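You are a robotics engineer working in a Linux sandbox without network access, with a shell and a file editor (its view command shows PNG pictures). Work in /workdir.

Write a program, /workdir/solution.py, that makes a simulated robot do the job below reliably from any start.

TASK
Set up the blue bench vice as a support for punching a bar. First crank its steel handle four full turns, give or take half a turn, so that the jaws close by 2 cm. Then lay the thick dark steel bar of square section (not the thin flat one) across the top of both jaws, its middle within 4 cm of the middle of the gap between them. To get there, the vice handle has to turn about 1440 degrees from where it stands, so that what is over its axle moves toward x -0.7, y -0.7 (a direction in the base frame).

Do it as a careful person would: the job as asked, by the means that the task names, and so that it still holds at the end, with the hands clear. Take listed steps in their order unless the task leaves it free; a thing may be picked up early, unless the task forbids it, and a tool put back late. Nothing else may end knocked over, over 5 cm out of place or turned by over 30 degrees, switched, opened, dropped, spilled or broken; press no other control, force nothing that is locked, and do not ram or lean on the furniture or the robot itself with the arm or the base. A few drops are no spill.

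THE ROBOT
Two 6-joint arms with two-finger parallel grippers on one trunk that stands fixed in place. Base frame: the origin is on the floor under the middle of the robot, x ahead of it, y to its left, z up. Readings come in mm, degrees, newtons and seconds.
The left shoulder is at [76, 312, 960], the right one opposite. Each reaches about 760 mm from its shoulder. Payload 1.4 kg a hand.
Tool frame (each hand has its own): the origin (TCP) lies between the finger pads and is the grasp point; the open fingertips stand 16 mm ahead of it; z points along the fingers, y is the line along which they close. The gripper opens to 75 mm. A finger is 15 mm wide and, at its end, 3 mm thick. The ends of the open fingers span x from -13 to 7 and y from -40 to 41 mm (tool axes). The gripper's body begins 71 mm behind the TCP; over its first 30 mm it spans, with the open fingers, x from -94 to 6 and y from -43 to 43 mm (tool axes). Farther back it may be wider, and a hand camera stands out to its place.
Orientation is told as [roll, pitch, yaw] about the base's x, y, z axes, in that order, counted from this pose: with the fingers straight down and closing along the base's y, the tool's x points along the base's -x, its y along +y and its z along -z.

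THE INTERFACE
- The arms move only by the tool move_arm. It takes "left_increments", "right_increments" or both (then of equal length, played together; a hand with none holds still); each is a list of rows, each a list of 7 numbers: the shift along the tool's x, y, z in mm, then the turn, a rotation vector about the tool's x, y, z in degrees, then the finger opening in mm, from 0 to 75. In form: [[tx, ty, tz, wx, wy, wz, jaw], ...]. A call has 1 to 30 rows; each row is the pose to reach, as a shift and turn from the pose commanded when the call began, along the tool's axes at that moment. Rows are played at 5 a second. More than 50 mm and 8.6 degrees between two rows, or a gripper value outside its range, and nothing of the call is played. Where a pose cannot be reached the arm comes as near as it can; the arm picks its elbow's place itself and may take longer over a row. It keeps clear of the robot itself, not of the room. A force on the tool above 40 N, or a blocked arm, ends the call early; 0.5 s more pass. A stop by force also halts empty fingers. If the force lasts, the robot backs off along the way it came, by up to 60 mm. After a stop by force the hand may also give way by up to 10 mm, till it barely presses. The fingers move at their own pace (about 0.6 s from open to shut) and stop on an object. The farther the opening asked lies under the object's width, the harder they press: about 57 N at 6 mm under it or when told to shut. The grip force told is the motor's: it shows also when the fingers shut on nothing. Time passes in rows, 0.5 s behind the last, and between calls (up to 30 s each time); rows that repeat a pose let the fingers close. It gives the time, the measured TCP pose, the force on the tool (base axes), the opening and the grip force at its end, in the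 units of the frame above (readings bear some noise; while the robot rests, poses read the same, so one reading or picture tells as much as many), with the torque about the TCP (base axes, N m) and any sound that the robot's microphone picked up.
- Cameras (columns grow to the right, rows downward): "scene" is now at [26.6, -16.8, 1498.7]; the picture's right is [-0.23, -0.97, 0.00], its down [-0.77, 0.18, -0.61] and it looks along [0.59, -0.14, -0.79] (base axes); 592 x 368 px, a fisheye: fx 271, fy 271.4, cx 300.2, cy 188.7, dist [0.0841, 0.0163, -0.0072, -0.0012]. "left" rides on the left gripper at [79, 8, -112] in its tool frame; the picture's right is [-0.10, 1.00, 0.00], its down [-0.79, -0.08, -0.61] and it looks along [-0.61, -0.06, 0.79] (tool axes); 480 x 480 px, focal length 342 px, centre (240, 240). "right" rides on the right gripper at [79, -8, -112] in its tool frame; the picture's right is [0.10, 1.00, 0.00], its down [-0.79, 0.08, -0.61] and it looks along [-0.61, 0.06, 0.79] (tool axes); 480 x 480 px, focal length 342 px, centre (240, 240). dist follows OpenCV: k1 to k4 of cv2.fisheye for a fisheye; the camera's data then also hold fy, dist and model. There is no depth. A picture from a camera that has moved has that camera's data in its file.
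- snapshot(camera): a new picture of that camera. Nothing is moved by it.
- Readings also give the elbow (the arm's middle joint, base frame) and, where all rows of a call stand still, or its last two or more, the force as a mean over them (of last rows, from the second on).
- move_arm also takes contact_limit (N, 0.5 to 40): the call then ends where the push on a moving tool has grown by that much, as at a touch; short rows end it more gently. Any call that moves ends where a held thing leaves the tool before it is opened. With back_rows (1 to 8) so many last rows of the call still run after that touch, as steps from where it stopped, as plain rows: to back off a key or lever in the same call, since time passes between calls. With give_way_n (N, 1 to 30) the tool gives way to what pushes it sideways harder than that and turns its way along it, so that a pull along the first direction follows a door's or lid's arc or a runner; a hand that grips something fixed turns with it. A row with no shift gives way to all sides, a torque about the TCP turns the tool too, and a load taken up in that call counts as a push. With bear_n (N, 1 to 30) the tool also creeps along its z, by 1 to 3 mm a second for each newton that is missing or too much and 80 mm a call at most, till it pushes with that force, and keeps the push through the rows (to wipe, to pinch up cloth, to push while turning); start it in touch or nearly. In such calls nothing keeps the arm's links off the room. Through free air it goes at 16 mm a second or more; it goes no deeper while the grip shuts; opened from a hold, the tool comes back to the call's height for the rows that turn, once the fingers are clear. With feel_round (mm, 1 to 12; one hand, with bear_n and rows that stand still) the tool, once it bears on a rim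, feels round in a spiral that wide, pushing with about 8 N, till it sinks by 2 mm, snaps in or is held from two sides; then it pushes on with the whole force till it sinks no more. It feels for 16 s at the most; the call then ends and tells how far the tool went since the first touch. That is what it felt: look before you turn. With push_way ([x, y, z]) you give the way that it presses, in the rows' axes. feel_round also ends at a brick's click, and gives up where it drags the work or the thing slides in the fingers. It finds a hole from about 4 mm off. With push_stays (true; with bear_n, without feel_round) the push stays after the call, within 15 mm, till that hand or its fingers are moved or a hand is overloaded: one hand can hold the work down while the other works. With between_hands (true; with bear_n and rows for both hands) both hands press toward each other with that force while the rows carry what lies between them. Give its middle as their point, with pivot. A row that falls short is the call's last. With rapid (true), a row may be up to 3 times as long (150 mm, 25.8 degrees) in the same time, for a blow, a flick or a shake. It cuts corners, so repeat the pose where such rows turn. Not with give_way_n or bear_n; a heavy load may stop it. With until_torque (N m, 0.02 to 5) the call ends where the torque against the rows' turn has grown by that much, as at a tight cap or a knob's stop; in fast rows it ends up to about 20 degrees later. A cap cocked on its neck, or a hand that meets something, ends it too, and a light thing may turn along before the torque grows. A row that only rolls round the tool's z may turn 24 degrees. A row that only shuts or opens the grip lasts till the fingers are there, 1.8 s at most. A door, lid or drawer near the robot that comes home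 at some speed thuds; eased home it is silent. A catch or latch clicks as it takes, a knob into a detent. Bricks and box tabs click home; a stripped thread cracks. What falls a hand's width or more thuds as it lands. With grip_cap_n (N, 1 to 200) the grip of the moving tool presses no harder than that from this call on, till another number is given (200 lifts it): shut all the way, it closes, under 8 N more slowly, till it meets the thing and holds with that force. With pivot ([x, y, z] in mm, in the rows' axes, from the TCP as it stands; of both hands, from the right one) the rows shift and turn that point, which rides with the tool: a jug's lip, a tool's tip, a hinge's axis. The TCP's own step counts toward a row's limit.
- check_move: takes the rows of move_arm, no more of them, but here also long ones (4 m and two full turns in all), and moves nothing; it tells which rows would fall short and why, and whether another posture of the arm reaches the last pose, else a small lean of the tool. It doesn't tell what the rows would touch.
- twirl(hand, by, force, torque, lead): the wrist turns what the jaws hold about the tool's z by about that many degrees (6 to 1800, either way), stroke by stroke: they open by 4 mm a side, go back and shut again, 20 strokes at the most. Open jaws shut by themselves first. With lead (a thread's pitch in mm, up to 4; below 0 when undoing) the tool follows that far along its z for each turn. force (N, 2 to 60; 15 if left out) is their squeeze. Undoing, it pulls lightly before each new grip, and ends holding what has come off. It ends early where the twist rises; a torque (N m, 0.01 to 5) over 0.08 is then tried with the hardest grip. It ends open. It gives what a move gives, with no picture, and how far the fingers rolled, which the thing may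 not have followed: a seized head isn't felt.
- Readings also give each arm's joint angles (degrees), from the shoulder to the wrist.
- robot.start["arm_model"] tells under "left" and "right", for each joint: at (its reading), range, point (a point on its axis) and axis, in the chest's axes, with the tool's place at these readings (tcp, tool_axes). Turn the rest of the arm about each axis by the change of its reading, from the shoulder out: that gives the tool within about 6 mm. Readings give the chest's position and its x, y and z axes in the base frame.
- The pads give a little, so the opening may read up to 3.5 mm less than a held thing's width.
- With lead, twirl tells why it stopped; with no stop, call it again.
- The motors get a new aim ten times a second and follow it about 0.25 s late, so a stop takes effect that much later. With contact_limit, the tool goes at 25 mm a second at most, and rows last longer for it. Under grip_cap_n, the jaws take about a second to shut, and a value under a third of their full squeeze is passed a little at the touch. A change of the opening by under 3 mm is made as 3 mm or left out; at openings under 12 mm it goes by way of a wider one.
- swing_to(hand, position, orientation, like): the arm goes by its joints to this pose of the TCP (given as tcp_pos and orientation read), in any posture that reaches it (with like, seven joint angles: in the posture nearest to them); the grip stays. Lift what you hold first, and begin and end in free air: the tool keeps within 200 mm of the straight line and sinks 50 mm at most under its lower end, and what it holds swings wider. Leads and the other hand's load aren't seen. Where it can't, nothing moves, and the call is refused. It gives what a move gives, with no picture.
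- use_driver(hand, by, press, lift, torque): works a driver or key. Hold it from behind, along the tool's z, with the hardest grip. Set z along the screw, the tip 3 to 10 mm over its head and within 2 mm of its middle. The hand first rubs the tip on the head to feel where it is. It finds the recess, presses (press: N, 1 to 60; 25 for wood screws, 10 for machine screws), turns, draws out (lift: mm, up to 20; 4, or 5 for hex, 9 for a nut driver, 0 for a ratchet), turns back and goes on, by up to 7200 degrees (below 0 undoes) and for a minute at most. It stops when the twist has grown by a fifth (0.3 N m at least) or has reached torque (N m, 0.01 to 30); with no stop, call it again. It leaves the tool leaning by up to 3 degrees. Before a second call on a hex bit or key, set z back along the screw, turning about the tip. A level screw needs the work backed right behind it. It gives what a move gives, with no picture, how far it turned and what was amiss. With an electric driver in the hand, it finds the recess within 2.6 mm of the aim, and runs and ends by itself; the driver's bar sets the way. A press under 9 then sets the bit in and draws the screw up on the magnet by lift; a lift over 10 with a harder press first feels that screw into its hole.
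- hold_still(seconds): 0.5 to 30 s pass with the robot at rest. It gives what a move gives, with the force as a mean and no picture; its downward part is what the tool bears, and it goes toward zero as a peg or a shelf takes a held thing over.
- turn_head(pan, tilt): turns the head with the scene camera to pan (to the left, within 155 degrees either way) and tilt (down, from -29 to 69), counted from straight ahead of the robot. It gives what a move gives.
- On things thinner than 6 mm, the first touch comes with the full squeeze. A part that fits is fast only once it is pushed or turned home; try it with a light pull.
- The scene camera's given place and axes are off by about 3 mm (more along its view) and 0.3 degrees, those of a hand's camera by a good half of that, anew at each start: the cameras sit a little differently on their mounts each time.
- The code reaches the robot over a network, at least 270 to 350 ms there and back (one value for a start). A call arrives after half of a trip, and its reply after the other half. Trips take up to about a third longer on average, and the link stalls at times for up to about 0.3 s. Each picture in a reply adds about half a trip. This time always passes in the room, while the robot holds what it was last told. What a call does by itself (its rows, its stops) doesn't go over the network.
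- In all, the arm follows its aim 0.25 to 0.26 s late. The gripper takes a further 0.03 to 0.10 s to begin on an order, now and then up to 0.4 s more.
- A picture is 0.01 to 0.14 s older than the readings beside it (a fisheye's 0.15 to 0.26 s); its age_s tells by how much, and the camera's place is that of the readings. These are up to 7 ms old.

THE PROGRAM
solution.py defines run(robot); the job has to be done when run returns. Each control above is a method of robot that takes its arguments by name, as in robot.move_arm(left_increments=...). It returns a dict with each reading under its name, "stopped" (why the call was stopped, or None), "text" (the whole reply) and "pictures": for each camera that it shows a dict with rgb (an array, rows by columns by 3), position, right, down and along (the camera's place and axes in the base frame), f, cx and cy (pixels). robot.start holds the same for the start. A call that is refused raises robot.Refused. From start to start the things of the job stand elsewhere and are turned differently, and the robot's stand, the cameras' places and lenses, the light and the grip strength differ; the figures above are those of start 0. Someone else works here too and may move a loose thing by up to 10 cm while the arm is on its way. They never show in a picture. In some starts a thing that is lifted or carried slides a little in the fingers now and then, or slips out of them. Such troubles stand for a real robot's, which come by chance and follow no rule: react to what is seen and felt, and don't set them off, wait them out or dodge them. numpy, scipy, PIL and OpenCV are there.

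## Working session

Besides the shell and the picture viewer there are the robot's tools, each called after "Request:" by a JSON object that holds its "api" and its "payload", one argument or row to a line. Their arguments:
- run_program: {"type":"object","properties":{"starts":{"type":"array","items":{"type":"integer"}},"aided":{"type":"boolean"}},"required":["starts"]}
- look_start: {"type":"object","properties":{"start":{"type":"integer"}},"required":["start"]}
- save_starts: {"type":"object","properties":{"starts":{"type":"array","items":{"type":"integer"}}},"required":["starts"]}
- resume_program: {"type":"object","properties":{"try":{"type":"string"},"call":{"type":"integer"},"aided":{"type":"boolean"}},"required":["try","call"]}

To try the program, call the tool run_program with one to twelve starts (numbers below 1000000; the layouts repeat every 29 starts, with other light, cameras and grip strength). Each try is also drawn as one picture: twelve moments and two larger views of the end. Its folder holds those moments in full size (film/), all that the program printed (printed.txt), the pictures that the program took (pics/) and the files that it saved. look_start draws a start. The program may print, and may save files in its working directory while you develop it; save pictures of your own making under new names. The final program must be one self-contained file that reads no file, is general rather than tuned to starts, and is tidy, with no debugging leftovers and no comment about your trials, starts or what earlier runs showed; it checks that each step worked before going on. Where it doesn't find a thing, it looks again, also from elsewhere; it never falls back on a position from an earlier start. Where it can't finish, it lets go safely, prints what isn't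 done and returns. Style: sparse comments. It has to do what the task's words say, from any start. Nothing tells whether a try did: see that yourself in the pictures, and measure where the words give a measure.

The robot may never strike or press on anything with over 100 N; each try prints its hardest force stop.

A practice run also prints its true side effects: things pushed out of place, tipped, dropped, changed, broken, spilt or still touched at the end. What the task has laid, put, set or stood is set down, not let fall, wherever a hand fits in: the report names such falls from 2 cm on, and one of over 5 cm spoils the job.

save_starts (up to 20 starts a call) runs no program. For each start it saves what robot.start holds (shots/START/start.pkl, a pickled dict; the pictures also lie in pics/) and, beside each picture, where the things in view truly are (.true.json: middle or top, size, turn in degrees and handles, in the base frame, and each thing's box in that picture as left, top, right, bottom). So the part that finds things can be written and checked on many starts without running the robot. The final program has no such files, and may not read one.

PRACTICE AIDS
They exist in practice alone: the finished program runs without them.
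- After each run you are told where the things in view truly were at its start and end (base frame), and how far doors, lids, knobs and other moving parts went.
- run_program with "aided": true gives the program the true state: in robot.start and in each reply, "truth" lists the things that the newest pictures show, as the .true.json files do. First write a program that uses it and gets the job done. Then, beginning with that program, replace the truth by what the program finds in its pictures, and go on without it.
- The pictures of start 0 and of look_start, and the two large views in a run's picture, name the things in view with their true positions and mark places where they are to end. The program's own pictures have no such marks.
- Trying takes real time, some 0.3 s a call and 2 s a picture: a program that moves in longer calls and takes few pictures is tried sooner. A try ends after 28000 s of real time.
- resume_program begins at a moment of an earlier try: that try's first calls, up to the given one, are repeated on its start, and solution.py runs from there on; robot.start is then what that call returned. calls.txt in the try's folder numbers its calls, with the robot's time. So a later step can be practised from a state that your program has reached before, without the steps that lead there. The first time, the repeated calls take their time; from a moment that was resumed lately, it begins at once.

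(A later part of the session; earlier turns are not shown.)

```bash
cd /workdir && wc -l src/* dev/harness.py && cat dev/build.sh && cat runs/012_start48/trace.txt | tail -80
```

```text
   76 src/00_head.py
  110 src/10_shapes.py
  276 src/20_views.py
   70 src/30_kin.py
  255 src/40_arm.py
  140 src/50_crank.py
  304 src/60_bar.py
   79 src/90_run.py
   52 dev/harness.py
 1362 total
#!/bin/bash
cd /workdir; cat src/[0-8]*.py > dev/lib.py; cat dev/lib.py ${1:-src/90_run.py} dev/harness.py > solution.py
[4] head vice #0 [600.5 201.4 -44.3] e0.60 c0.40 s1.00 sc0.80 [-0.0, -0.0, [663.0, -7.0, 771.0], 128.0, 0]
[4] stance left [ 96.2  -8.4 -25.9] [ 23.2 -95.7  17.4]
[6] vice #1 [-0.  -0.7  1.7 -3.4  8.4  6.8  0.4  0. ] e0.77 c0.35 s0.94 sc0.95 [-0.0, -0.0, [663.0, -7.0, 771.0], 128.0, 0]
[8] vice #2 [-0.3  0.2 -0.4 -1.  -1.3  1.4  0.3  0.1] e0.76 c0.35 s0.93 sc0.94 [-0.0, -0.0, [663.0, -7.0, 771.0], 128.0, 0]
[10] vice #3 [-0.   0.3 -0.   0.8 -1.  -2.   0.5 -0.2] e0.73 c0.35 s0.86 sc0.90 [-0.0, -0.0, [663.0, -7.0, 771.0], 128.0, 0]
[13] settle True miss [-1.3 -1.1 -1.9] [-0.1  0.3 -0.1] sag [ 1.5 -0.5 -2.7] [-0.1  0.4 -0.1] err [-3.5  6.2  6.2] [-0.4 -0.2  1.3]
[65] push True n 50 angle 1437 miss min [ -5.8 -11.  -12.6] max [ 4.5 11.1 17.1] force [0.4 2. ] [3.2 6.2] [1433.7, 19.9, [663.0, -7.0, 771.0], 128.0, 0]
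[67] vice #4 [   0.3   -0.5    0.3    0.7    2.5   -0.1   20.3 1434.2] e0.77 c0.35 s0.98 sc0.95 [1433.7, 19.9, [663.0, -7.0, 771.0], 128.0, 0]
[69] vice #5 [  -0.2   -0.     0.2    0.5   -0.5    0.4   20.3 1434. ] e0.74 c0.38 s0.92 sc0.93 [1433.7, 19.9, [663.0, -7.0, 771.0], 128.0, 0]
[72] head bar #6 [581.  110.8  -1.4] e0.40 c0.00 s1.00 sc0.40 [1433.7, 19.9, [663.0, -7.0, 771.0], 128.0, 0]
[72] head bar #7 [667.5  -0.1 -51.6] e0.70 c1.18 s1.00 sc0.99 [1433.7, 19.9, [663.0, -7.0, 771.0], 128.0, 0]
[72] plan left hold [-19.3  -0.    4.6] lean 50 q [25.2 69.6  0.  54.7  5.9 85.1 -4.1] 28.993238310218302 to [74.4 -0.  89. ] 0
[74] vice #8 [  -0.3   -1.2    2.1    0.3   10.1    4.9   20.2 1434.2] e0.77 c0.28 s0.53 sc0.92 [1433.7, 19.9, [663.0, -7.0, 771.0], 128.0, 0]
[76] bar #9 [ -0.4   1.6  -0.3  -0.5  -1.6   3.9 667.7   0.7 -51.7] e0.90 c1.10 s0.94 sc1.19 [1433.7, 19.9, [663.0, -7.0, 771.0], 128.0, 0]
[80] settle True miss [-0.6  1.   0. ] [ 0.3  0.3 -0.1] sag [-1.2  3.3 -9.3] [ 0.3  0.4 -0.2] err [-0.2  8.5  8.8] [-0.7  0.4  1.8]
[81] bar #10 [  0.6  -0.7  -0.1  -0.8  -0.1  -2.4 669.1   0.8 -51.6] e0.83 c0.71 s1.00 sc1.09 [1433.7, 19.9, [663.0, -7.0, 771.0], 128.0, 0]
[83] settle True miss [-0.4  0.2  0.8] [-0.2  0.2  0.1] sag [-0.2  2.8 -6.6] [ 0.1  0.5 -0.2] err [-1.   8.4  6.4] [-0.1 -0.4  1.7]
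[84] NOTE stopped in row 6 (left hand): the force on the tool passed its limit at 40 N (the readings are from after the stop); the commanded pose is now the measured one
[84] settle False miss [ -3.7  -0.4 -17. ] [0.2 1.2 0.1] sag [-0.2  2.8 -6.6] [ 0.1  0.5 -0.2] err [-1.   8.4  6.4] [-0.1 -0.4  1.7]
[86] grip 46.0 45.8 [656.5  11.3 792.6]
[90] head bar #11 [600.8 110.4  -1.3] e0.40 c0.00 s1.00 sc0.40 [1433.7, 19.9, [663.0, -7.0, 771.0], 128.0, 0]
[90] head bar #12 [667.3   0.2 -51.6] e0.70 c1.18 s1.00 sc0.99 [1433.7, 19.9, [663.0, -7.0, 771.0], 128.0, 0]
[90] plan left hold [-19.3  -0.    4.6] lean 50 q [25.2 69.5  0.  54.9  5.8 85.  -4.2] 29.173882639981578 to [74.4 -0.  89. ] 0
[92] vice #13 [   0.3   -1.2    2.2   -0.9    8.7    7.3   20.3 1434.2] e0.77 c0.28 s0.52 sc0.92 [1433.7, 19.9, [663.0, -7.0, 771.0], 128.0, 0]
[94] bar #14 [ -0.9   1.6  -0.3   0.   -1.    1.5 667.3   0.6 -51.6] e0.90 c1.11 s0.95 sc1.19 [1433.7, 19.9, [663.0, -7.0, 771.0], 128.0, 0]
[99] settle True miss [-0.9 -0.4 -0.4] [0.1 0.1 0. ] sag [  2.2   4.7 -10. ] [ 0.5  0.8 -0.3] err [-0.9  7.7  8.9] [-0.6  0.4  1.9]
[100] bar #15 [  0.7  -0.9  -0.   -0.8   0.2  -2.4 668.6   0.2 -51.6] e0.83 c0.59 s1.00 sc1.07 [1433.7, 19.9, [663.0, -7.0, 771.0], 128.0, 0]
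[101] settle True miss [-1.5 -0.9 -1.7] [-0.4  0.4  0. ] sag [  2.2   4.7 -10. ] [ 0.5  0.8 -0.3] err [-1.7  7.9  6.4] [ 0.1 -0.5  1.9]
[103] settle True miss [ -6.8   1.1 -15.2] [0.2 1.6 0.1] sag [ -3.5   4.3 -22.5] [ 0.6  1.8 -0.1] err [-1.7  7.9  6.4] [ 0.1 -0.5  1.9]
[104] grip 0.0 21.6 [660.2   8.3 791.2]
[106] hold #16 [-0.4 -3.6  0.9 -6.2  0.2  2.9] e0.85 c0.00 s0.79 sc0.84 [1433.7, 19.9, [660.0, -1.0, 787.0], 147.0, 3]
[108] hold #17 [-0.4 -1.1  0.5 -4.6 -0.4 -0.4] e0.86 c0.00 s0.80 sc0.86 [1433.7, 19.9, [575.0, -14.0, 807.0], 135.0, 5]
[112] settle True miss [ 0.   0.2 -2.1] [0.  0.2 0.2] sag [ -5.1   5.9 -21.6] [ 0.6  2.4 -0. ] err [-1.7  7.9  6.4] [ 0.1 -0.5  1.9]
[114] down 0 [ 1.1 -1.1  3.7]
[115] down 12 [ 4.5 -3.7  3.6]
[117] grip 46.0 46.4 [568.3  -1.9 792.8]
[121] head bar #18 [592.7 111.6   0.3] e0.40 c0.00 s1.00 sc0.40 [1433.7, 19.9, [576.0, -20.0, 771.0], 135.0, 0]
[121] head bar #19 [580.3 -12.7 -45. ] e0.77 c1.20 s1.00 sc1.07 [1433.7, 19.9, [576.0, -20.0, 771.0], 135.0, 0]
[121] plan left hold [-7.1  0.   5.3] lean 45 q [ 28.5  58.2   0.   74.1   3.9  78.4 -11.9] 48.377104343175844 to [74.4 -0.  89. ] 0
[123] vice #20 [   0.9   -0.3    2.3   -1.3    8.5    9.2   20.4 1434.2] e0.77 c0.30 s0.55 sc0.92 [1433.7, 19.9, [576.0, -20.0, 771.0], 135.0, 0]
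[125] bar #21 [ -0.4  -1.2  -0.2   2.2  -1.8  -5.8 579.3 -11.9 -44.7] e0.90 c2.02 s0.88 sc1.19 [1433.7, 19.9, [576.0, -20.0, 771.0], 135.0, 0]
[129] settle True miss [ 0.4 -0.5  1. ] [ 0.1 -0.3 -0.1] sag [ 4.4 -2.6  6.5] [-0.9 -0.9  0.2] err [0.9 6.8 3.4] [ 0.5 -1.5  2.1]
[130] bar #22 [ -0.1   0.8  -0.1  -1.    0.3   1.6 581.1 -12.4 -44.4] e0.83 c1.48 s1.00 sc1.13 [1433.7, 19.9, [576.0, -20.0, 771.0], 135.0, 0]
[134] settle True miss [-1.6 -1.7 -2.8] [-0.2  0.3 -0.4] sag [ 2.5 -2.9 -0.9] [ 0.1 -0.6  0.3] err [-0.   7.1  5. ] [ 0.4 -0.7  2. ]
[136] settle True miss [-2.5  1.9 -5.1] [0.2 1.  0.2] sag [ 1.1 -4.6 -8.6] [ 0.1 -0.3  0.3] err [-0.   7.1  5. ] [ 0.4 -0.7  2. ]
[137] grip 0.0 21.8 [578.4 -10.  781.2]
[139] hold #23 [-0.3 -0.9 -0.3 -3.3 -1.  -0.1] e0.92 c0.00 s0.77 sc0.91 [1433.7, 19.9, [573.0, -14.0, 806.0], 135.0, 2]
[141] hold #24 [  0.    1.8   0.1 -11.9  -0.8  -1.4] e0.70 c0.00 s0.79 sc0.69 [1433.7, 19.9, [651.0, 143.0, 942.0], 135.0, 1]
[145] settle True miss [-0.3  0.2 -3. ] [-0.2  0.1 -0. ] sag [ 3.5 -5.7 -8. ] [ 0.  -0.4 -0. ] err [-1.3  8.5  9.2] [ 0.9 -0.3  2.3]
[147] down 0 [ 3.8 -0.9  6. ]
[148] down 12 [ 4.3 -1.4  4.6]
[150] grip 46.0 45.8 [662.5 145.8 913.2]
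[153] bar #25 [ -0.8  -0.1  -0.2  -5.4   2.3  -2.5 663.1 145.8 -38.4] e0.87 c0.00 s1.00 sc0.86 [1433.7, 19.9, [663.0, 136.0, 899.0], 141.0, 0]
[153] vice #26 [   0.3   -0.2    0.2    5.2   -3.5    0.    20.3 1434.2] e0.77 c0.34 s0.41 sc0.95 [1433.7, 19.9, [663.0, 136.0, 899.0], 141.0, 0]
[153] inspect [668.7 142.9 899.1] -38.21208380272082 0.028982605222040547
```

```bash
cd /workdir && cat src/00_head.py src/10_shapes.py src/20_views.py
```

```text
"""Crank a bench vice four turns shut, then lay the square steel bar across its jaws.

Lengths are in mm, angles in degrees. The vice's own axes start on its axle at the face of the
open jaw: x runs along the screw into the vice, z is up.
"""
from contextlib import suppress
from itertools import product

import cv2
import numpy as np
from numpy.lib.stride_tricks import sliding_window_view
from scipy.spatial.transform import Rotation

TURNS = 4
LEAD = 5.0
BENCH_Z = 760.0
BENCH_EDGE = 56.0
AXLE_HEIGHT = 50.0
JAW_TOP = 78.0
MOVING_FACE, FIXED_FACE = 47.6, 81.0
ROD_X = -20.5
BAR_LENGTH, BAR_SIDE, BAR_WEIGHT = 150.0, 22.0, 5.6

X, Y, Z = np.eye(3)
DOWN = np.diag([-1.0, 1.0, -1.0])
JOINT_STIFFNESS = np.array([85.0, 85.0, 85.0, 12.0, 12.0, 12.0])


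class Trouble(Exception):
    pass


def unit(v):
    return np.asarray(v, float) / np.linalg.norm(v)


def rot(axis, degrees):
    x, y, z = axis
    K = np.array([[0, -z, y], [z, 0, -x], [-y, x, 0]])
    a = np.radians(degrees)[..., None, None]
    return np.eye(3) + np.sin(a) * K + (1 - np.cos(a)) * K @ K


def apply(R, v):
    return (R @ np.asarray(v, float)[..., None])[..., 0]


def rotvec(R):
    return np.degrees(cv2.Rodrigues(R)[0].ravel())


def turned(vector):
    return cv2.Rodrigues(np.radians(vector))[0]


def wrap(degrees, period=360):
    return (degrees + period / 2) % period - period / 2


def heading(v):
    v = np.asarray(v)
    return np.degrees(np.arctan2(v[..., 1], v[..., 0]))


def grid(*ranges):
    return np.array(list(product(*ranges)), float).T


def short_of(value, wanted, scale):
    return (np.maximum(wanted - value, 0) / scale) ** 2


def tool_axes(reply, side):
    return Rotation.from_euler("xyz", reply[side + "_orientation"], degrees=True).as_matrix() @ DOWN


# ---- shapes of the things ----

def block(x, half, z, painted, top_x=None, top_half=None):
    def level(x, h, z):
        return np.array([[x[0], -h, z], [x[1], -h, z], [x[1], h, z], [x[0], h, z]], float)
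    return level(x, half, z[0]), level(top_x or x, top_half or half, z[1]), painted


def rod(a, b, radius, side):
    angles = np.arange(16) * np.pi / 8
    ring = radius * (np.outer(np.cos(angles), side) + np.outer(np.sin(angles), np.cross(unit(b - a), side)))
    return a + ring, b + ring, False


def vice_solids(travel=0.0, angle=0.0):
    c, d = ROD_X * X, rot(X, angle) @ Y
    moving = [
        rod(-33.9 * X, 2 * X, 13.1, d), rod(c - 71.9 * d, c + 71.9 * d, 4.9, X),
        rod(c + 71.9 * d, c + 80.6 * d, 7.7, X), rod(c - 71.9 * d, c - 80.6 * d, 7.7, X),
        block((1, 30.8), 28.9, (-22.4, 55.4), True, top_half=39.4),
        block((1, 40.8), 49.7, (55.4, JAW_TOP), True, (19.8, 40.8)),
        block((40.8, MOVING_FACE), 49.7, (55.4, JAW_TOP), False),
        block((30.8, 110), 19.3, (-21.3, 16.2), False)]
    fixed = [
        block((FIXED_FACE, 87.8), 49.7, (55.4, JAW_TOP), False),
        block((87.8, 129.1), 49.7, (55.4, JAW_TOP), True, (87.8, 109.7)),
        block((95.7, 140.5), 35.3, (30.8, 55.4), True, (95.7, 130.6), 43.7),
        block((95.8, 184), 33.5, (-40.1, 30.8), True, top_half=34.1),
        block((147.9, 182.3), 27.9, (30.8, 39.5), False),
        block((81.8, 208.6), 74.8, (-AXLE_HEIGHT, -40.1), True)]
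    return [(a + travel * X, b + travel * X, painted) for a, b, painted in moving] + fixed


def bar_solids():
    return [block((-BAR_LENGTH / 2, BAR_LENGTH / 2), BAR_SIDE / 2, (-BAR_SIDE / 2, BAR_SIDE / 2), True)]


def corners(solids):
    return np.concatenate([np.r_[a, b] for a, b, _ in solids])


class Shape:
    """Faces and edges of convex solids, each given by two outlines; `cue` weighs (light, blue) for their paint."""

    def __init__(self, solids, cue):
        self.cue, self.corners = np.array(cue, np.float32), corners(solids)
        self.painted = np.array([painted for _, _, painted in solids])
        faces, edges, self.first, base = [], [], [], 0
        for outline, _, _ in solids:
            n, f = len(outline), len(faces)
            self.first.append(f)
            faces += [(b, b + n // 3, b + 2 * n // 3, b) for b in (base, base + n)]
            for k in range(n):
                i, j, side = base + k, base + (k + 1) % n, f + 2 + k
                faces.append((i, j, j + n, i + n))
                edges += [(i, j, f, side, 0), (i + n, j + n, f + 1, side, 0),
                          (i, i + n, side, f + 2 + (k - 1) % n, n > 4)]
            base += 2 * n
        self.faces, self.edges, self.outward = np.array(faces), np.array(edges), 1.0
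        owner = np.searchsorted(self.first, np.arange(len(faces)), "right") - 1
        middles = np.array([np.r_[a, b].mean(0) for a, b, _ in solids])
        normal, offset = self.planes(self.corners)
        self.outward = np.sign(offset - (normal * middles[owner]).sum(1))

    def planes(self, V):
        a, b, c, d = V[self.faces.T]
        normal = np.cross(c - a, d - b)
        normal *= (self.outward / np.linalg.norm(normal, axis=1))[:, None]
        return normal, (normal * a).sum(1)

    def cast(self, V, rays, shrink=0.0):
        """How far along each ray from the camera the first solid begins, and which one it is."""
        normal, offset = self.planes(V)
        slope = rays @ normal.T + 1e-9
        t = (offset - shrink) / slope
        enter = np.maximum.reduceat(np.where(slope < 0, t, 0), self.first, axis=1)
        leave = np.minimum.reduceat(np.where(slope > 0, t, np.inf), self.first, axis=1)
        enter[enter >= leave] = np.inf
        return enter.min(1), enter.argmin(1)

    def outline(self, V, view, gap=3.0):
        """Points on the visible edges as (corner, corner, share), with their pixels and normals."""
        facing = self.planes(V)[1] < 0
        i, j, f, g, smooth = self.edges.T
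        seen = np.where(smooth, facing[f] ^ facing[g], facing[f] | facing[g]) & (np.minimum(V[i, 2], V[j, 2]) > 10)
        i, j = i[seen], j[seen]
        along = view.project(V[j]) - view.project(V[i])
        length = np.linalg.norm(along, axis=1) + 1e-9
        count = np.round(length / gap).astype(int).clip(1, 200)
        edge = np.repeat(np.arange(len(i)), count)
        t = ((np.arange(len(edge)) - (np.cumsum(count) - count)[edge] + 0.5) / count[edge])[:, None]
        points = V[i[edge]] + t * (V[j[edge]] - V[i[edge]])
        free = self.cast(V, points, 0.2)[0] > 1
        edge = edge[free]
        normal = along[edge, ::-1] * [1, -1] / length[edge, None]
        return (i[edge], j[edge], t[free]), view.project(points[free]), normal

    def patches(self, V, view, uv, normal):
        """Pixels beside the edges: those on the paint and those off it."""
        uv = np.concatenate([uv + s * normal for s in (-7, -3, 3, 7)])
        depth, solid = self.cast(V, view.rays(uv))
        on = np.isfinite(depth) & self.painted[solid]
        return uv[on], uv[~on]


VICE = Shape(vice_solids(), (0.0, 1.0))
BAR = Shape(bar_solids(), (-1.0, 5.0))
BAR_EDGES = Shape(bar_solids(), (0.0, 0.0))


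# ---- pictures ----

def sample(image, uv):
    uv = np.asarray(uv, np.float32)
    if uv.size == 0:
        return np.zeros(uv.shape[:-1] + image.shape[2:], np.float32)
    u, v = np.atleast_2d(uv[..., 0]), np.atleast_2d(uv[..., 1])
    return cv2.remap(image, u, v, cv2.INTER_LINEAR).reshape(uv.shape[:-1] + image.shape[2:])


def blur(image, sigma):
    return cv2.GaussianBlur(image, (0, 0), sigma)


def camera_axes(picture):
    return Rotation.from_matrix([picture["right"], picture["down"], picture["along"]]).as_matrix()


class View:
    """A pinhole picture as light and blueness, with a mask of where it shows the room."""

    def __init__(self, rgb, axes, position, f, centre, clear):
        self.rgb, self.axes, self.position, self.f, self.centre = rgb, axes, position, f, np.array(centre)
        self.clear = clear.astype(np.float32)
        r, g, b = np.log(rgb.astype(np.float32) + 12).transpose(2, 0, 1)
        self.tone = np.dstack([blur((r + g + b) / 3, 0.8), 1.5 * blur((g + b) / 2 - r, 1.0)])
        self.stacks = {}

    def local(self, points):
        return (points - self.position) @ self.axes.T

    def project(self, points):
        return self.f * points[..., :2] / np.maximum(points[..., 2:], 1e-3) + self.centre

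    def rays(self, uv):
        return np.concatenate([(uv - self.centre) / self.f, np.ones(uv.shape[:-1] + (1,))], -1)

    def on_level(self, uv, z):
        ray = self.rays(np.asarray(uv, float)) @ self.axes
        return self.position + ray * (z - self.position[2]) / ray[..., 2:]

    def hide(self, solid):
        """Mask out the convex solid with these corners."""
        hull = cv2.convexHull(self.project(self.local(np.array(solid))).clip(-9999, 9999).astype(np.int32))
        cv2.fillConvexPoly(self.clear, hull, 0)
        cv2.polylines(self.clear, [hull], True, 0, 13)
        self.stacks = {}

    def stack(self, shape, cell):
        """Coarse maps: edge strength in eight directions, the shape's paint cue, and the mask."""
        if (shape, cell) not in self.stacks:
            gx, gy = (cv2.Sobel(self.tone, cv2.CV_32F, *order) / 4 for order in ((1, 0), (0, 1)))
            slopes = [np.linalg.norm(np.cos(a) * gx + np.sin(a) * gy, axis=2) for a in np.arange(8) * np.pi / 8]
            slopes = [(s / (s + 0.15)).astype(np.float32) for s in slopes]
            near = np.ones((cell + 1 - cell % 2,) * 2, np.uint8)
            maps = [cv2.dilate((slopes[k] - slopes[k - 4]).clip(0), near) for k in range(8)]
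            maps = [m * self.clear + 0.2 * (1 - self.clear) for m in maps]
            maps += [self.tone @ shape.cue * self.clear, self.clear]
            self.stacks[shape, cell] = np.array([blur(m, 0.6 * cell)[::cell, ::cell] for m in maps])
        return self.stacks[shape, cell]


def overhead(picture, scale=2.0):
    """A picture redrawn as if its camera looked straight down on the bench."""
    position = np.array(picture["position"])
    x, y = np.meshgrid(np.arange(1000, 0, -scale), np.arange(900, -900, -scale), indexing="ij")
    ray = (np.dstack([x, y, np.full_like(x, BENCH_Z)]) - position) @ camera_axes(picture).T
    r = np.hypot(ray[..., 0], ray[..., 1]) + 1e-9
    angle = np.minimum(np.arctan2(r, ray[..., 2]), 1.3)
    if "dist" in picture:
        k = angle * (1 + sum(c * angle ** (2 * n + 2) for n, c in enumerate(picture["dist"]))) / r
    else:
        k = np.tan(angle) / r
    u = (picture["f"] * k * ray[..., 0] + picture["cx"] - 0.5).astype(np.float32)
    v = (picture.get("fy", picture["f"]) * k * ray[..., 1] + picture["cy"] - 0.5).astype(np.float32)
    height, width = picture["rgb"].shape[:2]
    clear = (u > 1) & (u < width - 2) & (v > 1) & (v < height - 2) & (angle < 1.05)
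    return View(cv2.remap(picture["rgb"], u, v, cv2.INTER_CUBIC), np.array([-Y, -X, -Z]), position,
                (position[2] - BENCH_Z) / scale, (np.array([900, 1000]) - position[1::-1]) / scale, clear)


def hand_view(picture, mount, opening):
    """A hand camera's picture in the tool's axes, with the gripper masked out."""
    rgb = picture["rgb"]
    view = View(rgb, *mount, picture["f"], (picture["cx"] - 0.5, picture["cy"] - 0.5), np.ones(rgb.shape[:2]))
    sections = ((16, (-9, 6), 3), (-61, (-70, 6), 24))
    for side in (-1, 1):
        view.hide([(x, side * (opening / 2 + y), z) for z, xs, thick in sections for x in xs for y in (0, thick)])
    view.hide(list(product((-94, 8), (-90, 90), (-100, -61))))
    return view


# ---- fitting shapes to pictures ----

def best_shift(view, shape, V, reach, cell):
    """The shift in pixels, up to `reach`, that best lays the shape on the picture, and its score."""
    stack, n = view.stack(shape, cell), int(reach / cell)
    _, uv, normal = shape.outline(V, view, 2.0 * cell)
    if len(uv) < 8:
        return -np.inf, np.zeros(2)
    on, off = shape.patches(V, view, uv, normal)
    low = np.round(uv.min(0) / cell).astype(int).clip(-200, 600) - n - 5
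    high = np.round(uv.max(0) / cell).astype(int).clip(-200, 600) + n + 6
    size = np.array(stack.shape[:0:-1])
    a, b = low.clip(0, size), high.clip(0, size)
    if (a >= b).any():
        return -np.inf, np.zeros(2)
    part = np.zeros((10, *(high - low)[::-1]), np.float32)
    part[:8] = 0.2
    part[:, a[1] - low[1]:b[1] - low[1], a[0] - low[0]:b[0] - low[0]] = stack[:, a[1]:b[1], a[0]:b[0]]
    windows = sliding_window_view(part, (2 * n + 1,) * 2, (1, 2))

    def total(layer, points):
        at = (np.round(points / cell).astype(int) - low - n).clip(0, np.array(windows.shape[2:0:-1]) - 1)
        return windows[layer, at[:, 1], at[:, 0]].sum(0)

    direction = np.round(np.arctan2(normal[:, 1], normal[:, 0]) * 8 / np.pi).astype(int) % 8
    seen_on, seen_off = total(9, on), total(9, off)
    contrast = total(8, on) / (seen_on + 1e-3) - total(8, off) / (seen_off + 1e-3)
    score = total(direction, uv) / len(uv) + 0.5 * np.tanh(1.5 * contrast) * seen_on / max(len(on), 1)
    row, column = np.unravel_index(score.argmax(), score.shape)
    return score[row, column], cell * (np.array([column, row]) - n)


def nearest_edges(view, uv, normal, spread):
    """For each point, how far along its normal the picture has an edge, and how clear that is."""
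    steps = np.arange(-2 * spread - 2, 2 * spread + 2.1, 0.5)
    line = uv[:, None] + steps[:, None] * normal[:, None]
    along = normal[:, None, ::-1] * [1, -1]
    tone = sum(sample(view.tone, line + s * along) for s in (-1.5, 0, 1.5)) / 3
    slope = np.linalg.norm(tone[:, 4:] - tone[:, :-4], axis=2)
    before, here, after, steps = slope[:, :-2], slope[:, 1:-1], slope[:, 2:], steps[3:-3]
    clear = sample(view.clear, line)[:, 3:-3] > 0.99
    peak = (here >= before) & (here > after) & clear
    best = np.arange(len(uv)), (peak * here / (here + 0.1) * np.exp(-0.5 * (steps / spread) ** 2)).argmax(1)
    a, b, c = before[best], here[best], after[best]
    offset = steps[best[1]] + 0.25 * ((a - c) / np.minimum(a - 2 * b + c, -1e-6)).clip(-1, 1)
    return offset, peak[best] * b ** 2 / (b ** 2 + 0.08 ** 2), clear[:, len(steps) // 2]


class Fit:
    """Parameters x for which the corners place(x) match the picture, held near `mean` by `sigma`."""

    def __init__(self, view, shape, place, x, mean, sigma, spreads=(4, 3, 2, 2, 1.5, 1, 1)):
        self.view, self.shape, self.place, self.spreads = view, shape, place, spreads
        self.x, self.mean, self.sigma = (np.array(v, float) for v in (x, mean, sigma))
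        self.edges = self.contrast = self.seen = self.score = 0.0
        if all(self.improve(spread) for spread in spreads):
            self.judge()

    def improve(self, spread):
        view, prior = self.view, self.sigma ** -2
        (i, j, t), uv, normal = self.shape.outline(view.local(self.place(self.x)), view)
        if len(uv) < 8:
            return False
        offset, weight, _ = nearest_edges(view, uv, normal, spread)
        weight = 0.3 * weight / (1 + (offset / spread) ** 2)
        nudged = [view.local(self.place(self.x + d)) for d in 0.01 * np.eye(len(self.x))]
        J = np.array([((view.project(V[i] + t * (V[j] - V[i])) - uv) * normal).sum(1) / 0.01 for V in nudged])
        pull = J @ (weight * offset) + prior * (self.mean - self.x)
        self.x += np.linalg.solve(J * weight @ J.T + np.diag(prior), pull)
        return True

    def judge(self):
        view, V = self.view, self.view.local(self.place(self.x))
        _, uv, normal = self.shape.outline(V, view)
        if len(uv) < 8:
            return
        offset, weight, clear = nearest_edges(view, uv, normal, 1.5)
        on, off = (p[sample(view.clear, p) > 0.99] for p in self.shape.patches(V, view, uv, normal))
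        if min(len(on), len(off), clear.sum()) >= 8:
            self.seen = clear.mean()
            self.edges = (weight * np.exp(-0.5 * (offset / 1.2) ** 2))[clear].mean()
            step = np.median(sample(view.tone, on), 0) - np.median(sample(view.tone, off), 0)
            self.contrast = step @ self.shape.cue
            strain = (((self.x - self.mean) / self.sigma) ** 2).sum()
            self.score = self.edges + 0.3 * np.tanh(2 * self.contrast) - 0.003 * strain

    def retried(self, changes):
        """The best of this fit and those begun at x plus each of the changes."""
        others = [Fit(self.view, self.shape, self.place, self.x + change, self.mean, self.sigma, self.spreads)
                  for change in changes]
        return max([self] + others, key=lambda fit: fit.score)


def level_pose(x, z):
    return np.array([x[0], x[1], z]), rot(Z, x[2])


def put(points, p, R):
    return p + points @ R.T


def peaks(score, count, apart):
    tops = np.argwhere((score == cv2.dilate(score, np.ones((apart, apart), np.uint8))) & (score > 0))
    return tops[np.argsort(-score[tuple(tops.T)])[:count], ::-1]


def fit_level(view, shape, z, guesses, reach):
    """The best fit of an upright thing at height z, from guesses of (x, y, yaw)."""
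    def place(x):
        return put(shape.corners, *level_pose(x, z))

    tried = []
    for guess in guesses:
        score, shift = best_shift(view, shape, view.local(place(guess)), reach, 2)
        middle = place(guess).mean(0)
        moved = view.on_level(view.project(view.local(middle)) + shift, middle[2]) - middle
        tried.append((score, guess + moved * [1, 1, 0]))
    tried.sort(key=lambda entry: -entry[0])
    fits = sorted((Fit(view, shape, place, x, x, (30, 30, 20)) for _, x in tried[:12]), key=lambda fit: -fit.score)
    nudges = np.array([(6, 0, 0), (12, 0, 0), (20, 0, 0), (0, 7, 0), (0, 14, 0), (0, 4, 5), (0, -4, 5)])
    fits = [fit.retried(np.r_[nudges, -nudges] @ rot(Z, fit.x[2]).T) for fit in fits[:3]]
    return max(fits, key=lambda fit: fit.score, default=None)


def find_vice(view):
    blue = view.tone[..., 1] * view.clear
    blob = (blur(blue, 14) / (blur(view.clear, 14) + 1e-3) - blur(blue, 40) / (blur(view.clear, 40) + 1e-3)) * view.clear
    guesses = []
    for pixel in peaks(blob, 5, 41):
        middle = view.on_level(pixel, BENCH_Z + 80)
        guesses += [np.r_[(middle - 85 * rot(Z, yaw) @ X)[:2], yaw] for yaw in range(-180, 180, 10)]
    fit = fit_level(view, VICE, BENCH_Z + AXLE_HEIGHT, guesses, 30)
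    return fit if fit and fit.edges > 0.47 and fit.contrast > 0.2 and fit.seen > 0.8 else None


def dark_strips(view, room):
    """Guesses of (x, y, yaw) where the bench has a dark strip of about the bar's size."""
    local = np.dstack(np.meshgrid(np.arange(-50, 520, 4), np.arange(-620, 500, 4), BAR_SIDE / 2 - AXLE_HEIGHT))
    places = room.world(local)
    pixels = view.project(view.local(places))
    cue = sample(view.tone @ BAR.cue, pixels)
    offsets, yaws = 4 * np.dstack(np.meshgrid(np.arange(-24, 25), np.arange(-24, 25), 0)), np.arange(0, 180, 6)
    responses = []
    for yaw in yaws:
        along, across, _ = (offsets @ rot(Z, yaw)).transpose(2, 0, 1)
        parts = [(abs(along - middle) < 24) * np.exp(-0.5 * ((across - aside) / 4) ** 2)
                 for middle in (-48, 0, 48) for aside in (0, -24, 24)]
        means = np.reshape([cv2.filter2D(cue, -1, part / part.sum()) for part in parts], (3, 3, *cue.shape))
        responses.append(np.tanh(means[:, :1] - means[:, 1:]).mean((0, 1)) - 0.5 * means[:, 0].std(0))
    beside = view.clear.copy()
    cv2.fillConvexPoly(beside, cv2.convexHull(view.project(view.local(room.vice())).astype(np.int32)), 0)
    allowed = (local[..., 0] > BENCH_EDGE - 5) & (local[..., 0] < 420) & (places[..., 0] > 180) & (sample(beside, pixels) > 0.5)
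    best = yaws[np.argmax(responses, 0)] + room.yaw
    return [np.r_[places[row, column, :2], best[row, column] + change]
            for column, row in peaks(np.max(responses, 0) * allowed, 18, 9) for change in (-3, 3)]


def fit_hand(view, shape, place, p, R, more=(), more_sigma=(), slack=1.0):
    """Fit where a hand thought to be at (p, R) truly is to a thing whose corners are place(more).

    The fit's x holds the hand's turn and shift, then `more`.
    """
    def seen(x):
        return (place(x[6:]) - p - x[3:6]) @ turned(x[:3]) @ R

    camera, along = p + R @ view.position, R @ view.axes[2]
    mean, sigma = np.r_[np.zeros(6), more], np.r_[[3.5 * slack] * 3, [9 * slack] * 3, more_sigma]

    def swung(Q, depth):
        return np.r_[rotvec(Q), camera + Q @ (p - camera + depth * along) - p, more]

    tried = []
    for roll, depth in product((-7, -3.5, 0, 3.5, 7), (-14, 0, 14)):
        Q = rot(along, roll * slack)
        V = view.local(seen(swung(Q, depth * slack)))
        score, shift = best_shift(view, shape, V, 80 * slack, 4)
        uv = view.project(V.mean(0)).clip(100, 380)
        before, after = (unit(Q @ R @ (view.rays(pixel) @ view.axes)) for pixel in (uv, uv + shift))
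        tried.append((score, swung(turned(np.degrees(np.cross(after, before))) @ Q, depth * slack)))
    tried.sort(key=lambda entry: -entry[0])
    fits = [Fit(view, shape, seen, x, mean, sigma, (8, 6, 4, 3, 2, 2, 1.5, 1, 1)) for _, x in tried[:5]]
    return max(fits, key=lambda fit: fit.score)
```

```bash
cd /workdir && cat src/30_kin.py src/40_arm.py
```

```text
# ---- arms ----

class Kinematics:
    """Base yaw, three parallel pitch joints, and a wrist whose yaw and roll axes meet."""

    def __init__(self, start, side):
        model, chest = start["arm_model"][side], np.array(start["chest axes"])
        self.at = np.array(model["at"], float)
        self.low, self.high = np.array(model["range"], float).T
        self.joints = np.flatnonzero(self.high > self.low)
        self.points = (start["chest position"] + np.array(model["point"]) @ chest)[self.joints]
        self.axes = np.array([unit(a) for a in (np.array(model["axis"]) @ chest)[self.joints]])
        self.tcp = start["chest position"] + np.array(model["tcp"]) @ chest
        self.R = Rotation.from_matrix((np.array(model["tool_axes"]) @ chest).T).as_matrix()
        square = self.at.copy()
        square[self.joints[4]] = 90.0
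        self.tcp, self.R, self.points, self.axes = self.forward(square)
        self.at = square
        pitch, yaw, roll = self.axes[3:]
        self.wrist = self.points[5] + roll * ((self.points[4] - self.points[5]) @ roll)
        self.basis = Rotation.from_matrix(np.c_[pitch, yaw, np.cross(pitch, yaw)]).as_matrix()
        self.base = self.points[0]

    def forward(self, q):
        """The tool's place and axes, and each joint's, for arrays of joint angles."""
        R, t, points, axes = rot(Z, np.zeros(q.shape[:-1])), np.zeros(3), [], []
        for point, axis, joint in zip(self.points, self.axes, self.joints):
            points.append(R @ point + t)
            axes.append(R @ axis)
            Q = rot(axis, q[..., joint] - self.at[joint])
            t, R = t + apply(R, point - Q @ point), R @ Q
        return R @ self.tcp + t, R @ self.R, np.stack(points, -2), np.stack(axes, -2)

    def give(self, q):
        """How far the tool shifts and the joints bend for each newton on the TCP."""
        p, _, points, axes = self.forward(q)
        levers = np.cross(axes, p - points)
        bends = levers / JOINT_STIFFNESS[:, None] / 1000
        return levers.T @ bends, np.degrees(bends)

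    def inverse(self, p, R):
        """Joint angles for arrays of poses, and how many degrees each is from its nearest limit."""
        def flat(v):
            return (v @ self.basis)[..., 1] + 1j * (v @ self.basis)[..., 2]

        shape = np.broadcast_shapes(np.shape(p)[:-1], np.shape(R)[:-2])
        p, R = np.broadcast_to(p, shape + (3,)).reshape(-1, 3), np.broadcast_to(R, shape + (3, 3)).reshape(-1, 3, 3)
        wrist = p + R @ (self.R.T @ (self.wrist - self.tcp)) - self.base
        yaw = wrap(heading(wrist) - heading(self.wrist - self.base))
        back = rot(Z, -yaw)
        M = self.basis.T @ back @ R @ self.R.T @ self.basis
        pitch, swing, roll = np.arctan2(-M[:, 1, 2], M[:, 2, 2]), np.arcsin(M[:, 0, 2].clip(-1, 1)), np.arctan2(-M[:, 0, 1], M[:, 0, 0])
        upper, fore, hand = flat(np.diff([*self.points[1:4], self.wrist], axis=0))
        reach = flat(apply(back, wrist) + self.base - self.points[1]) - hand * np.exp(1j * pitch)
        cosine = (abs(reach) ** 2 - abs(upper) ** 2 - abs(fore) ** 2) / (2 * abs(upper * fore))
        bend = np.arccos(cosine.clip(-1, 1))
        elbow = np.maximum(bend, np.radians(10)) * np.sign(np.angle(fore / upper)) - np.angle(fore / upper)
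        shoulder = np.angle(reach / (upper + fore * np.exp(1j * elbow)))
        q = np.tile(self.at, (len(p), 1))
        q[:, self.joints] += np.degrees(np.c_[np.radians(yaw) * np.sign(self.axes[0, 2]), shoulder, elbow, pitch - shoulder - elbow,
                                              swing, roll * np.sign(self.axes[5] @ self.basis[:, 2])])
        q = wrap(q)
        margin = np.minimum(np.minimum(q - self.low, self.high - q)[:, self.joints].min(1), np.degrees(bend) - 12)
        return q.reshape(shape + (-1,)), margin.reshape(shape)

    def nearest(self, p, R):
        """The pose itself, or one near it if it is out of reach."""
        return self.forward(self.inverse(p, R)[0].clip(self.low, self.high))[:2]


def between(a, b, step=40.0, swing=7.0):
    """Poses from just after a up to b, along the straight way."""
    w = rotvec(b[1] @ a[1].T)
    n = int(max(np.linalg.norm(b[0] - a[0]) / step, np.linalg.norm(w) / swing)) + 1
    return [(a[0] + (b[0] - a[0]) * k / n, turned(w * k / n) @ a[1]) for k in range(1, n + 1)]


def strain(margin):
    """The cost of standing `margin` degrees from a joint's limit."""
    return np.where(margin < 4, np.inf, short_of(margin, 18, 5))


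class Arm:
    """One arm, moved in true poses.

    `shift` and `twist` are what its readings are off by. `sag`, `droop` and the give under `load`
    are added to the command to make up for the soft joints. `held` is the bar's pose in the hand.
    """

    def __init__(self, robot, side):
        self.robot, self.side, self.kin = robot, side, Kinematics(robot.start, side)
        self.jaw, self.held, self.load = 75.0, None, 0.0
        self.forget()
        self.note(robot.start)
        self.aim = self.p, self.R
        picture = robot.start["pictures"][side]
        self.mount = camera_axes(picture) @ self.R, self.R.T @ (picture["position"] - self.p)

    def forget(self):
        self.shift, self.twist, self.sag, self.droop = np.zeros(3), np.eye(3), np.zeros(3), np.zeros(3)

    def adopt(self, fit):
        self.twist, self.shift = turned(fit.x[:3]) @ self.twist, self.shift + fit.x[3:6]

    def note(self, reply):
        self.p, self.R = np.array(reply[self.side + "_tcp_pos"], float), tool_axes(reply, self.side)
        self.q = np.array(reply[self.side + "_joint angles"], float)
        self.opening = reply[self.side + "_opening"]

    @property
    def pose(self):
        return self.p + self.shift, self.twist @ self.R

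    def as_read(self, p, R):
        return p - self.shift, self.twist.T @ R

    def reach(self, p, R):
        return self.kin.inverse(*self.as_read(p, R))

    def command(self, p, R):
        q = self.kin.inverse(p + self.sag, turned(self.droop) @ R)[0]
        q[self.kin.joints] += self.load * self.kin.give(q)[1] @ Z
        return self.kin.forward(q)[:2]

    def send(self, aims):
        """Play commanded poses; tells whether the arm got through them without being stopped."""
        for first in range(0, len(aims), 30):
            part, (p0, R0) = [self.kin.nearest(*aim) for aim in aims[first:first + 30]], self.aim
            rows = [np.r_[R0.T @ (p - p0), rotvec(R0.T @ R), self.jaw].tolist() for p, R in part]
            reply = self.robot.move_arm(**{self.side + "_increments": rows})
            self.note(reply)
            self.aim = part[-1]
            if reply["stopped"] or "out of reach" in reply["text"]:
                self.aim = self.command(self.p, self.R)
                return not reply["stopped"]
        return True

    def follow(self, poses, step=25.0):
        aims = [self.aim]
        for pose in poses:
            aims += between(aims[-1], self.command(*self.as_read(*pose)), step)
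        return self.send(aims[1:])

    def settle(self, p, R, step=15.0, tries=4):
        """Go to a pose and take out what the soft joints leave over; tells whether it got near."""
        for tries_left in reversed(range(tries)):
            if not self.follow([(p, R)], step):
                return False
            miss, tilt = p - self.pose[0], rotvec(R @ self.pose[1].T)
            if not tries_left or (np.linalg.norm(miss) < 3 and np.linalg.norm(tilt) < 2):
                return np.linalg.norm(miss) < 18
            self.sag, self.droop = (self.sag + 0.8 * miss).clip(-35, 35), (self.droop + 0.7 * tilt).clip(-8, 8)

    def swing(self, route):
        """Go through joint angles in free air, along the straight way between the angles."""
        if np.linalg.norm(self.aim[0] - self.command(self.p, self.R)[0]) > 25:
            self.aim = self.command(self.p, self.R)
        step = (40.0, 7.0) if self.held is None else (20.0, 4.0)
        way = np.concatenate([np.linspace(a, b, int(abs(b - a).max() * 2) + 2) for a, b in zip([self.q] + route, route)])
        poses = [self.command(p, R) for p, R in zip(*self.kin.forward(way)[:2])]
        aims = [self.aim]
        for pose, following in zip(poses, poses[1:]):
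            if len(between(aims[-1], following, *step)) > 1:
                aims += between(aims[-1], pose, *step)
        return self.send(aims[1:] + between(aims[-1], poses[-1], *step))

    def grip(self, jaw):
        self.jaw = jaw
        return self.send([self.aim] * 2)

    def look(self):
        picture = self.robot.snapshot(camera=self.side)["pictures"][self.side]
        return hand_view(picture, self.mount, self.opening)

    def lens(self):
        """A stand-in for a hand picture, for planning what the camera will see."""
        return hand_view(self.robot.start["pictures"][self.side], self.mount, self.jaw)

    def parked(self, out):
        """Joint angles with the hand drawn in high, `out` degrees to its own side."""
        aside = rot(Z, out * np.sign(self.kin.base[1]))
        return self.kin.inverse(self.kin.base * [1, 1, 0] + aside @ [210, 0, 1070], aside @ rot(Y, -25) @ DOWN)[0]

    def balls(self, jaw):
        """Spheres in the tool's axes that cover what the hand holds, its fingertips and its body, in that order."""
        y = jaw / 2
        balls = [] if self.held is None else [(*put(x * X, *self.held), BAR_SIDE / 2 + 2) for x in (-64, -32, 0, 32, 64)]
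        balls += [(x, s * (y + out), z, r) for x, out, z, r in ((-1, 1, 9, 7), (-12, 3, -20, 14)) for s in (-1, 1)]
        balls += [(x, s * (y + 9), -55, 15) for s in (-1, 1) for x in (-70, -8)]
        balls += [(x, y, -78, 17) for x in (-80, -44, -8) for y in (-30, 0, 30)]
        balls += [(-44, 0, -120, 34), (-44, 0, -166, 42), (40, 0, -125, 12), (88, self.mount[1][1], -124, 27)]
        return np.array(balls, float)


class Room:
    """The vice's place and state, and the ways of the arms round it."""

    def __init__(self, x, y, yaw):
        self.yaw, self.travel, self.angle, self.topped = yaw, 0.0, 0.0, False
        self.origin, self.axes = level_pose((x, y, yaw), BENCH_Z + AXLE_HEIGHT)

    def world(self, local):
        return put(np.asarray(local, float), self.origin, self.axes)

    def local(self, points):
        return (points - self.origin) @ self.axes

    def vice(self, state=()):
        return self.world(corners(vice_solids(*state if len(state) else (self.travel, self.angle))))

    def boxes(self):
        """What the arms keep out of, in the vice's axes."""
        far, floor = 2000, -AXLE_HEIGHT
        wide, high = abs(rot(X, self.angle) @ Y)[1:] * 73 + 12
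        return np.array([
            [(BENCH_EDGE, -far, -far), (far, far, floor)],
            [(self.travel, -50, floor), (130, 50, JAW_TOP)],
            [(-10, -30, JAW_TOP), (160, 30, JAW_TOP + BAR_SIDE)] if self.topped else [(130, 0, 0), (130, 0, 0)],
            [(95, -36, floor), (184, 36, 40)],
            [(81, -75, floor), (209, 75, floor + 12)],
            [(self.travel - 35, -wide, -high), (self.travel - 10, wide, high)],
            # Round the working space the hands stay high.
            [(100, 130, floor), (far, far, 40)],
            [(380, -far, floor), (far, far, 10)],
            [(-far, 28, -far), (-345, far, 175)],
            [(-far, 60, -far), (-298, far, 125)]], float)

    def clearance(self, arm, q, jaw=None, skip=0):
        """The least distance from the arm, at arrays of joint angles, to the boxes; `skip` balls are left out."""
        p, R, joints, _ = arm.kin.forward(q)
        p, R = p + arm.shift, arm.twist @ R
        balls = arm.balls(arm.opening if jaw is None else jaw)[skip:]
        hand = p[..., None, :] + balls[:, :3] @ np.swapaxes(R, -1, -2)
        forearm = joints[..., 3:4, :] + np.array([[0], [0.3], [0.6]]) * (joints[..., 2:3, :] - joints[..., 3:4, :])
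        points = self.local(np.concatenate([hand, forearm], -2))
        shoulder = arm.kin.base * [1, 1, 0] + np.minimum(points[..., 2:] + self.origin[2], 960) * Z
        distance = np.linalg.norm(self.world(points) - shoulder, axis=-1) - 92
        distance[..., -3:] = np.inf
        for low, high in self.boxes():
            distance = np.minimum(distance, np.linalg.norm(points - points.clip(low, high), axis=-1))
        space = (distance - np.r_[balls[:, 3], 42, 42, 42]).min(-1)
        # A carried bar stays over the bench.
        return space if arm.held is None else np.minimum(space, self.local(p)[..., 0] - BENCH_EDGE + 45)

    def cramp(self, arm, q, cost, wanted, **options):
        """The costs with a share added where the arm has less space than wanted."""
        cost, possible = cost.copy(), np.isfinite(cost)
        if possible.any():
            space = self.clearance(arm, q[possible], **options)
            cost[possible] += np.where(space < 0.2 * wanted, np.inf, short_of(space, wanted, 0.3 * wanted))
        return cost

    def route(self, arm, goal):
        """Joint angles that lead to the goal with room to spare, by raised stops where needed."""
        def raised(q):
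            p, R = arm.kin.forward(q)[:2]
            out = unit((p - arm.kin.base) * [1, 1, 0])
            rise, back, tilt = grid((0, 50, 100, 150, 220), (0, 60), (0, -15, 15, 35))
            stops, margin = arm.kin.inverse(p + np.outer(rise, Z) - np.outer(back, out), rot(np.cross(Z, out), tilt) @ R)
            return [[]] + [[stop] for stop in stops[(margin > 8) & (rise + back > 0)]]

        def leg(a, b):
            key = a.tobytes() + b.tobytes()
            if key not in legs:
                way = np.linspace(a, b, 16)
                steps = np.linalg.norm(np.diff(arm.kin.forward(way)[0], axis=0), axis=1)
                gone, space = np.r_[0, np.cumsum(steps)], self.clearance(arm, way, jaw)
                wanted = np.minimum(np.minimum(space[0] + 0.3 * gone, space[-1] + 0.3 * (gone[-1] - gone)), 40)
                lack = np.maximum(wanted, least) - space
                legs[key] = gone[-1] + 2 * abs(b - a).max() + 40 + 60 * max(lack.max() - 2, 0)
            return legs[key]

        legs, jaw = {}, max(arm.jaw, arm.opening)
        least = min(30, *self.clearance(arm, np.array([arm.q, goal]), jaw))
        routes = [a + b + [goal] for a, b in product(raised(arm.q), raised(goal))]
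        return min(routes, key=lambda route: sum(leg(a, b) for a, b in zip([arm.q] + route, route)))

    def go(self, arm, p, R):
        q, margin = arm.reach(p, R)
        if margin < -2:
            raise Trouble("a pose is out of the %s arm's reach" % arm.side)
        for _ in range(3):
            if not arm.swing(self.route(arm, q)):
                break
            if np.linalg.norm(arm.pose[0] - p) < 25:
                return
        raise Trouble("the %s arm was stopped on its way" % arm.side)

    def viewpoints(self, arm, R, marks, extra, distances=(190, 230, 270)):
        """A few poses, best first, with hand axes among R from which the camera sees the marks.

        extra(p, R, sight line) gives further costs.
        """
        lens = arm.lens()
        u, v, distance = grid((120, 180, 240, 300, 360), (100, 160), distances)
        rays = lens.rays(np.c_[u, v]) @ lens.axes
        rays /= np.linalg.norm(rays, axis=1)[:, None]
        R, k = np.repeat(R, len(rays), 0), np.tile(np.arange(len(rays)), len(R))
        p = marks.mean(0) - apply(R, lens.position + rays[k] * distance[k, None])
        q, margin = arm.reach(p, R)
        clear = blur(np.pad(lens.clear, 40), 14)
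        u, v = (lens.project(lens.local((marks - p[:, None]) @ R)) + 40).clip(0, len(clear) - 1).astype(int).T
        cost = 20 * (1 - clear[v, u].mean(0)) + strain(margin) + extra(p, R, apply(R, rays[k]))
        best = np.argsort(cost)[:1500]
        p, R, cost = p[best], R[best], self.cramp(arm, q[best], cost[best], 45, jaw=arm.jaw)
        camera, poses = p + R @ lens.position, []
        while len(poses) < 4 and np.isfinite(cost.min()):
            k = cost.argmin()
            poses.append((p[k], R[k]))
            cost[np.linalg.norm(camera - camera[k], axis=1) < 35] = np.inf
        return poses

    def sight(self, arm, view, slack, doubt=0.3):
        """Fit the hand's place, the jaw's travel and the handle's angle to a hand picture."""
        fit = fit_hand(view, VICE, self.vice, *arm.pose, (self.travel, self.angle), (doubt, 200), slack)
        fit = fit.retried(np.outer(np.arange(-80, 91, 20), np.eye(8)[7]))
        if doubt > 1:
            moves = np.eye(8)[6], np.r_[0, 0, 0, self.axes[:, 0], 1, 0]
            fit = fit.retried([far * move for move in moves for far in (-15, -10, -5, -2.5, 2.5, 5, 10, 15)])
        if fit.edges < 0.55 or fit.seen < 0.35 or fit.contrast < 0.08:
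            return None
        arm.adopt(fit)
        return fit
```

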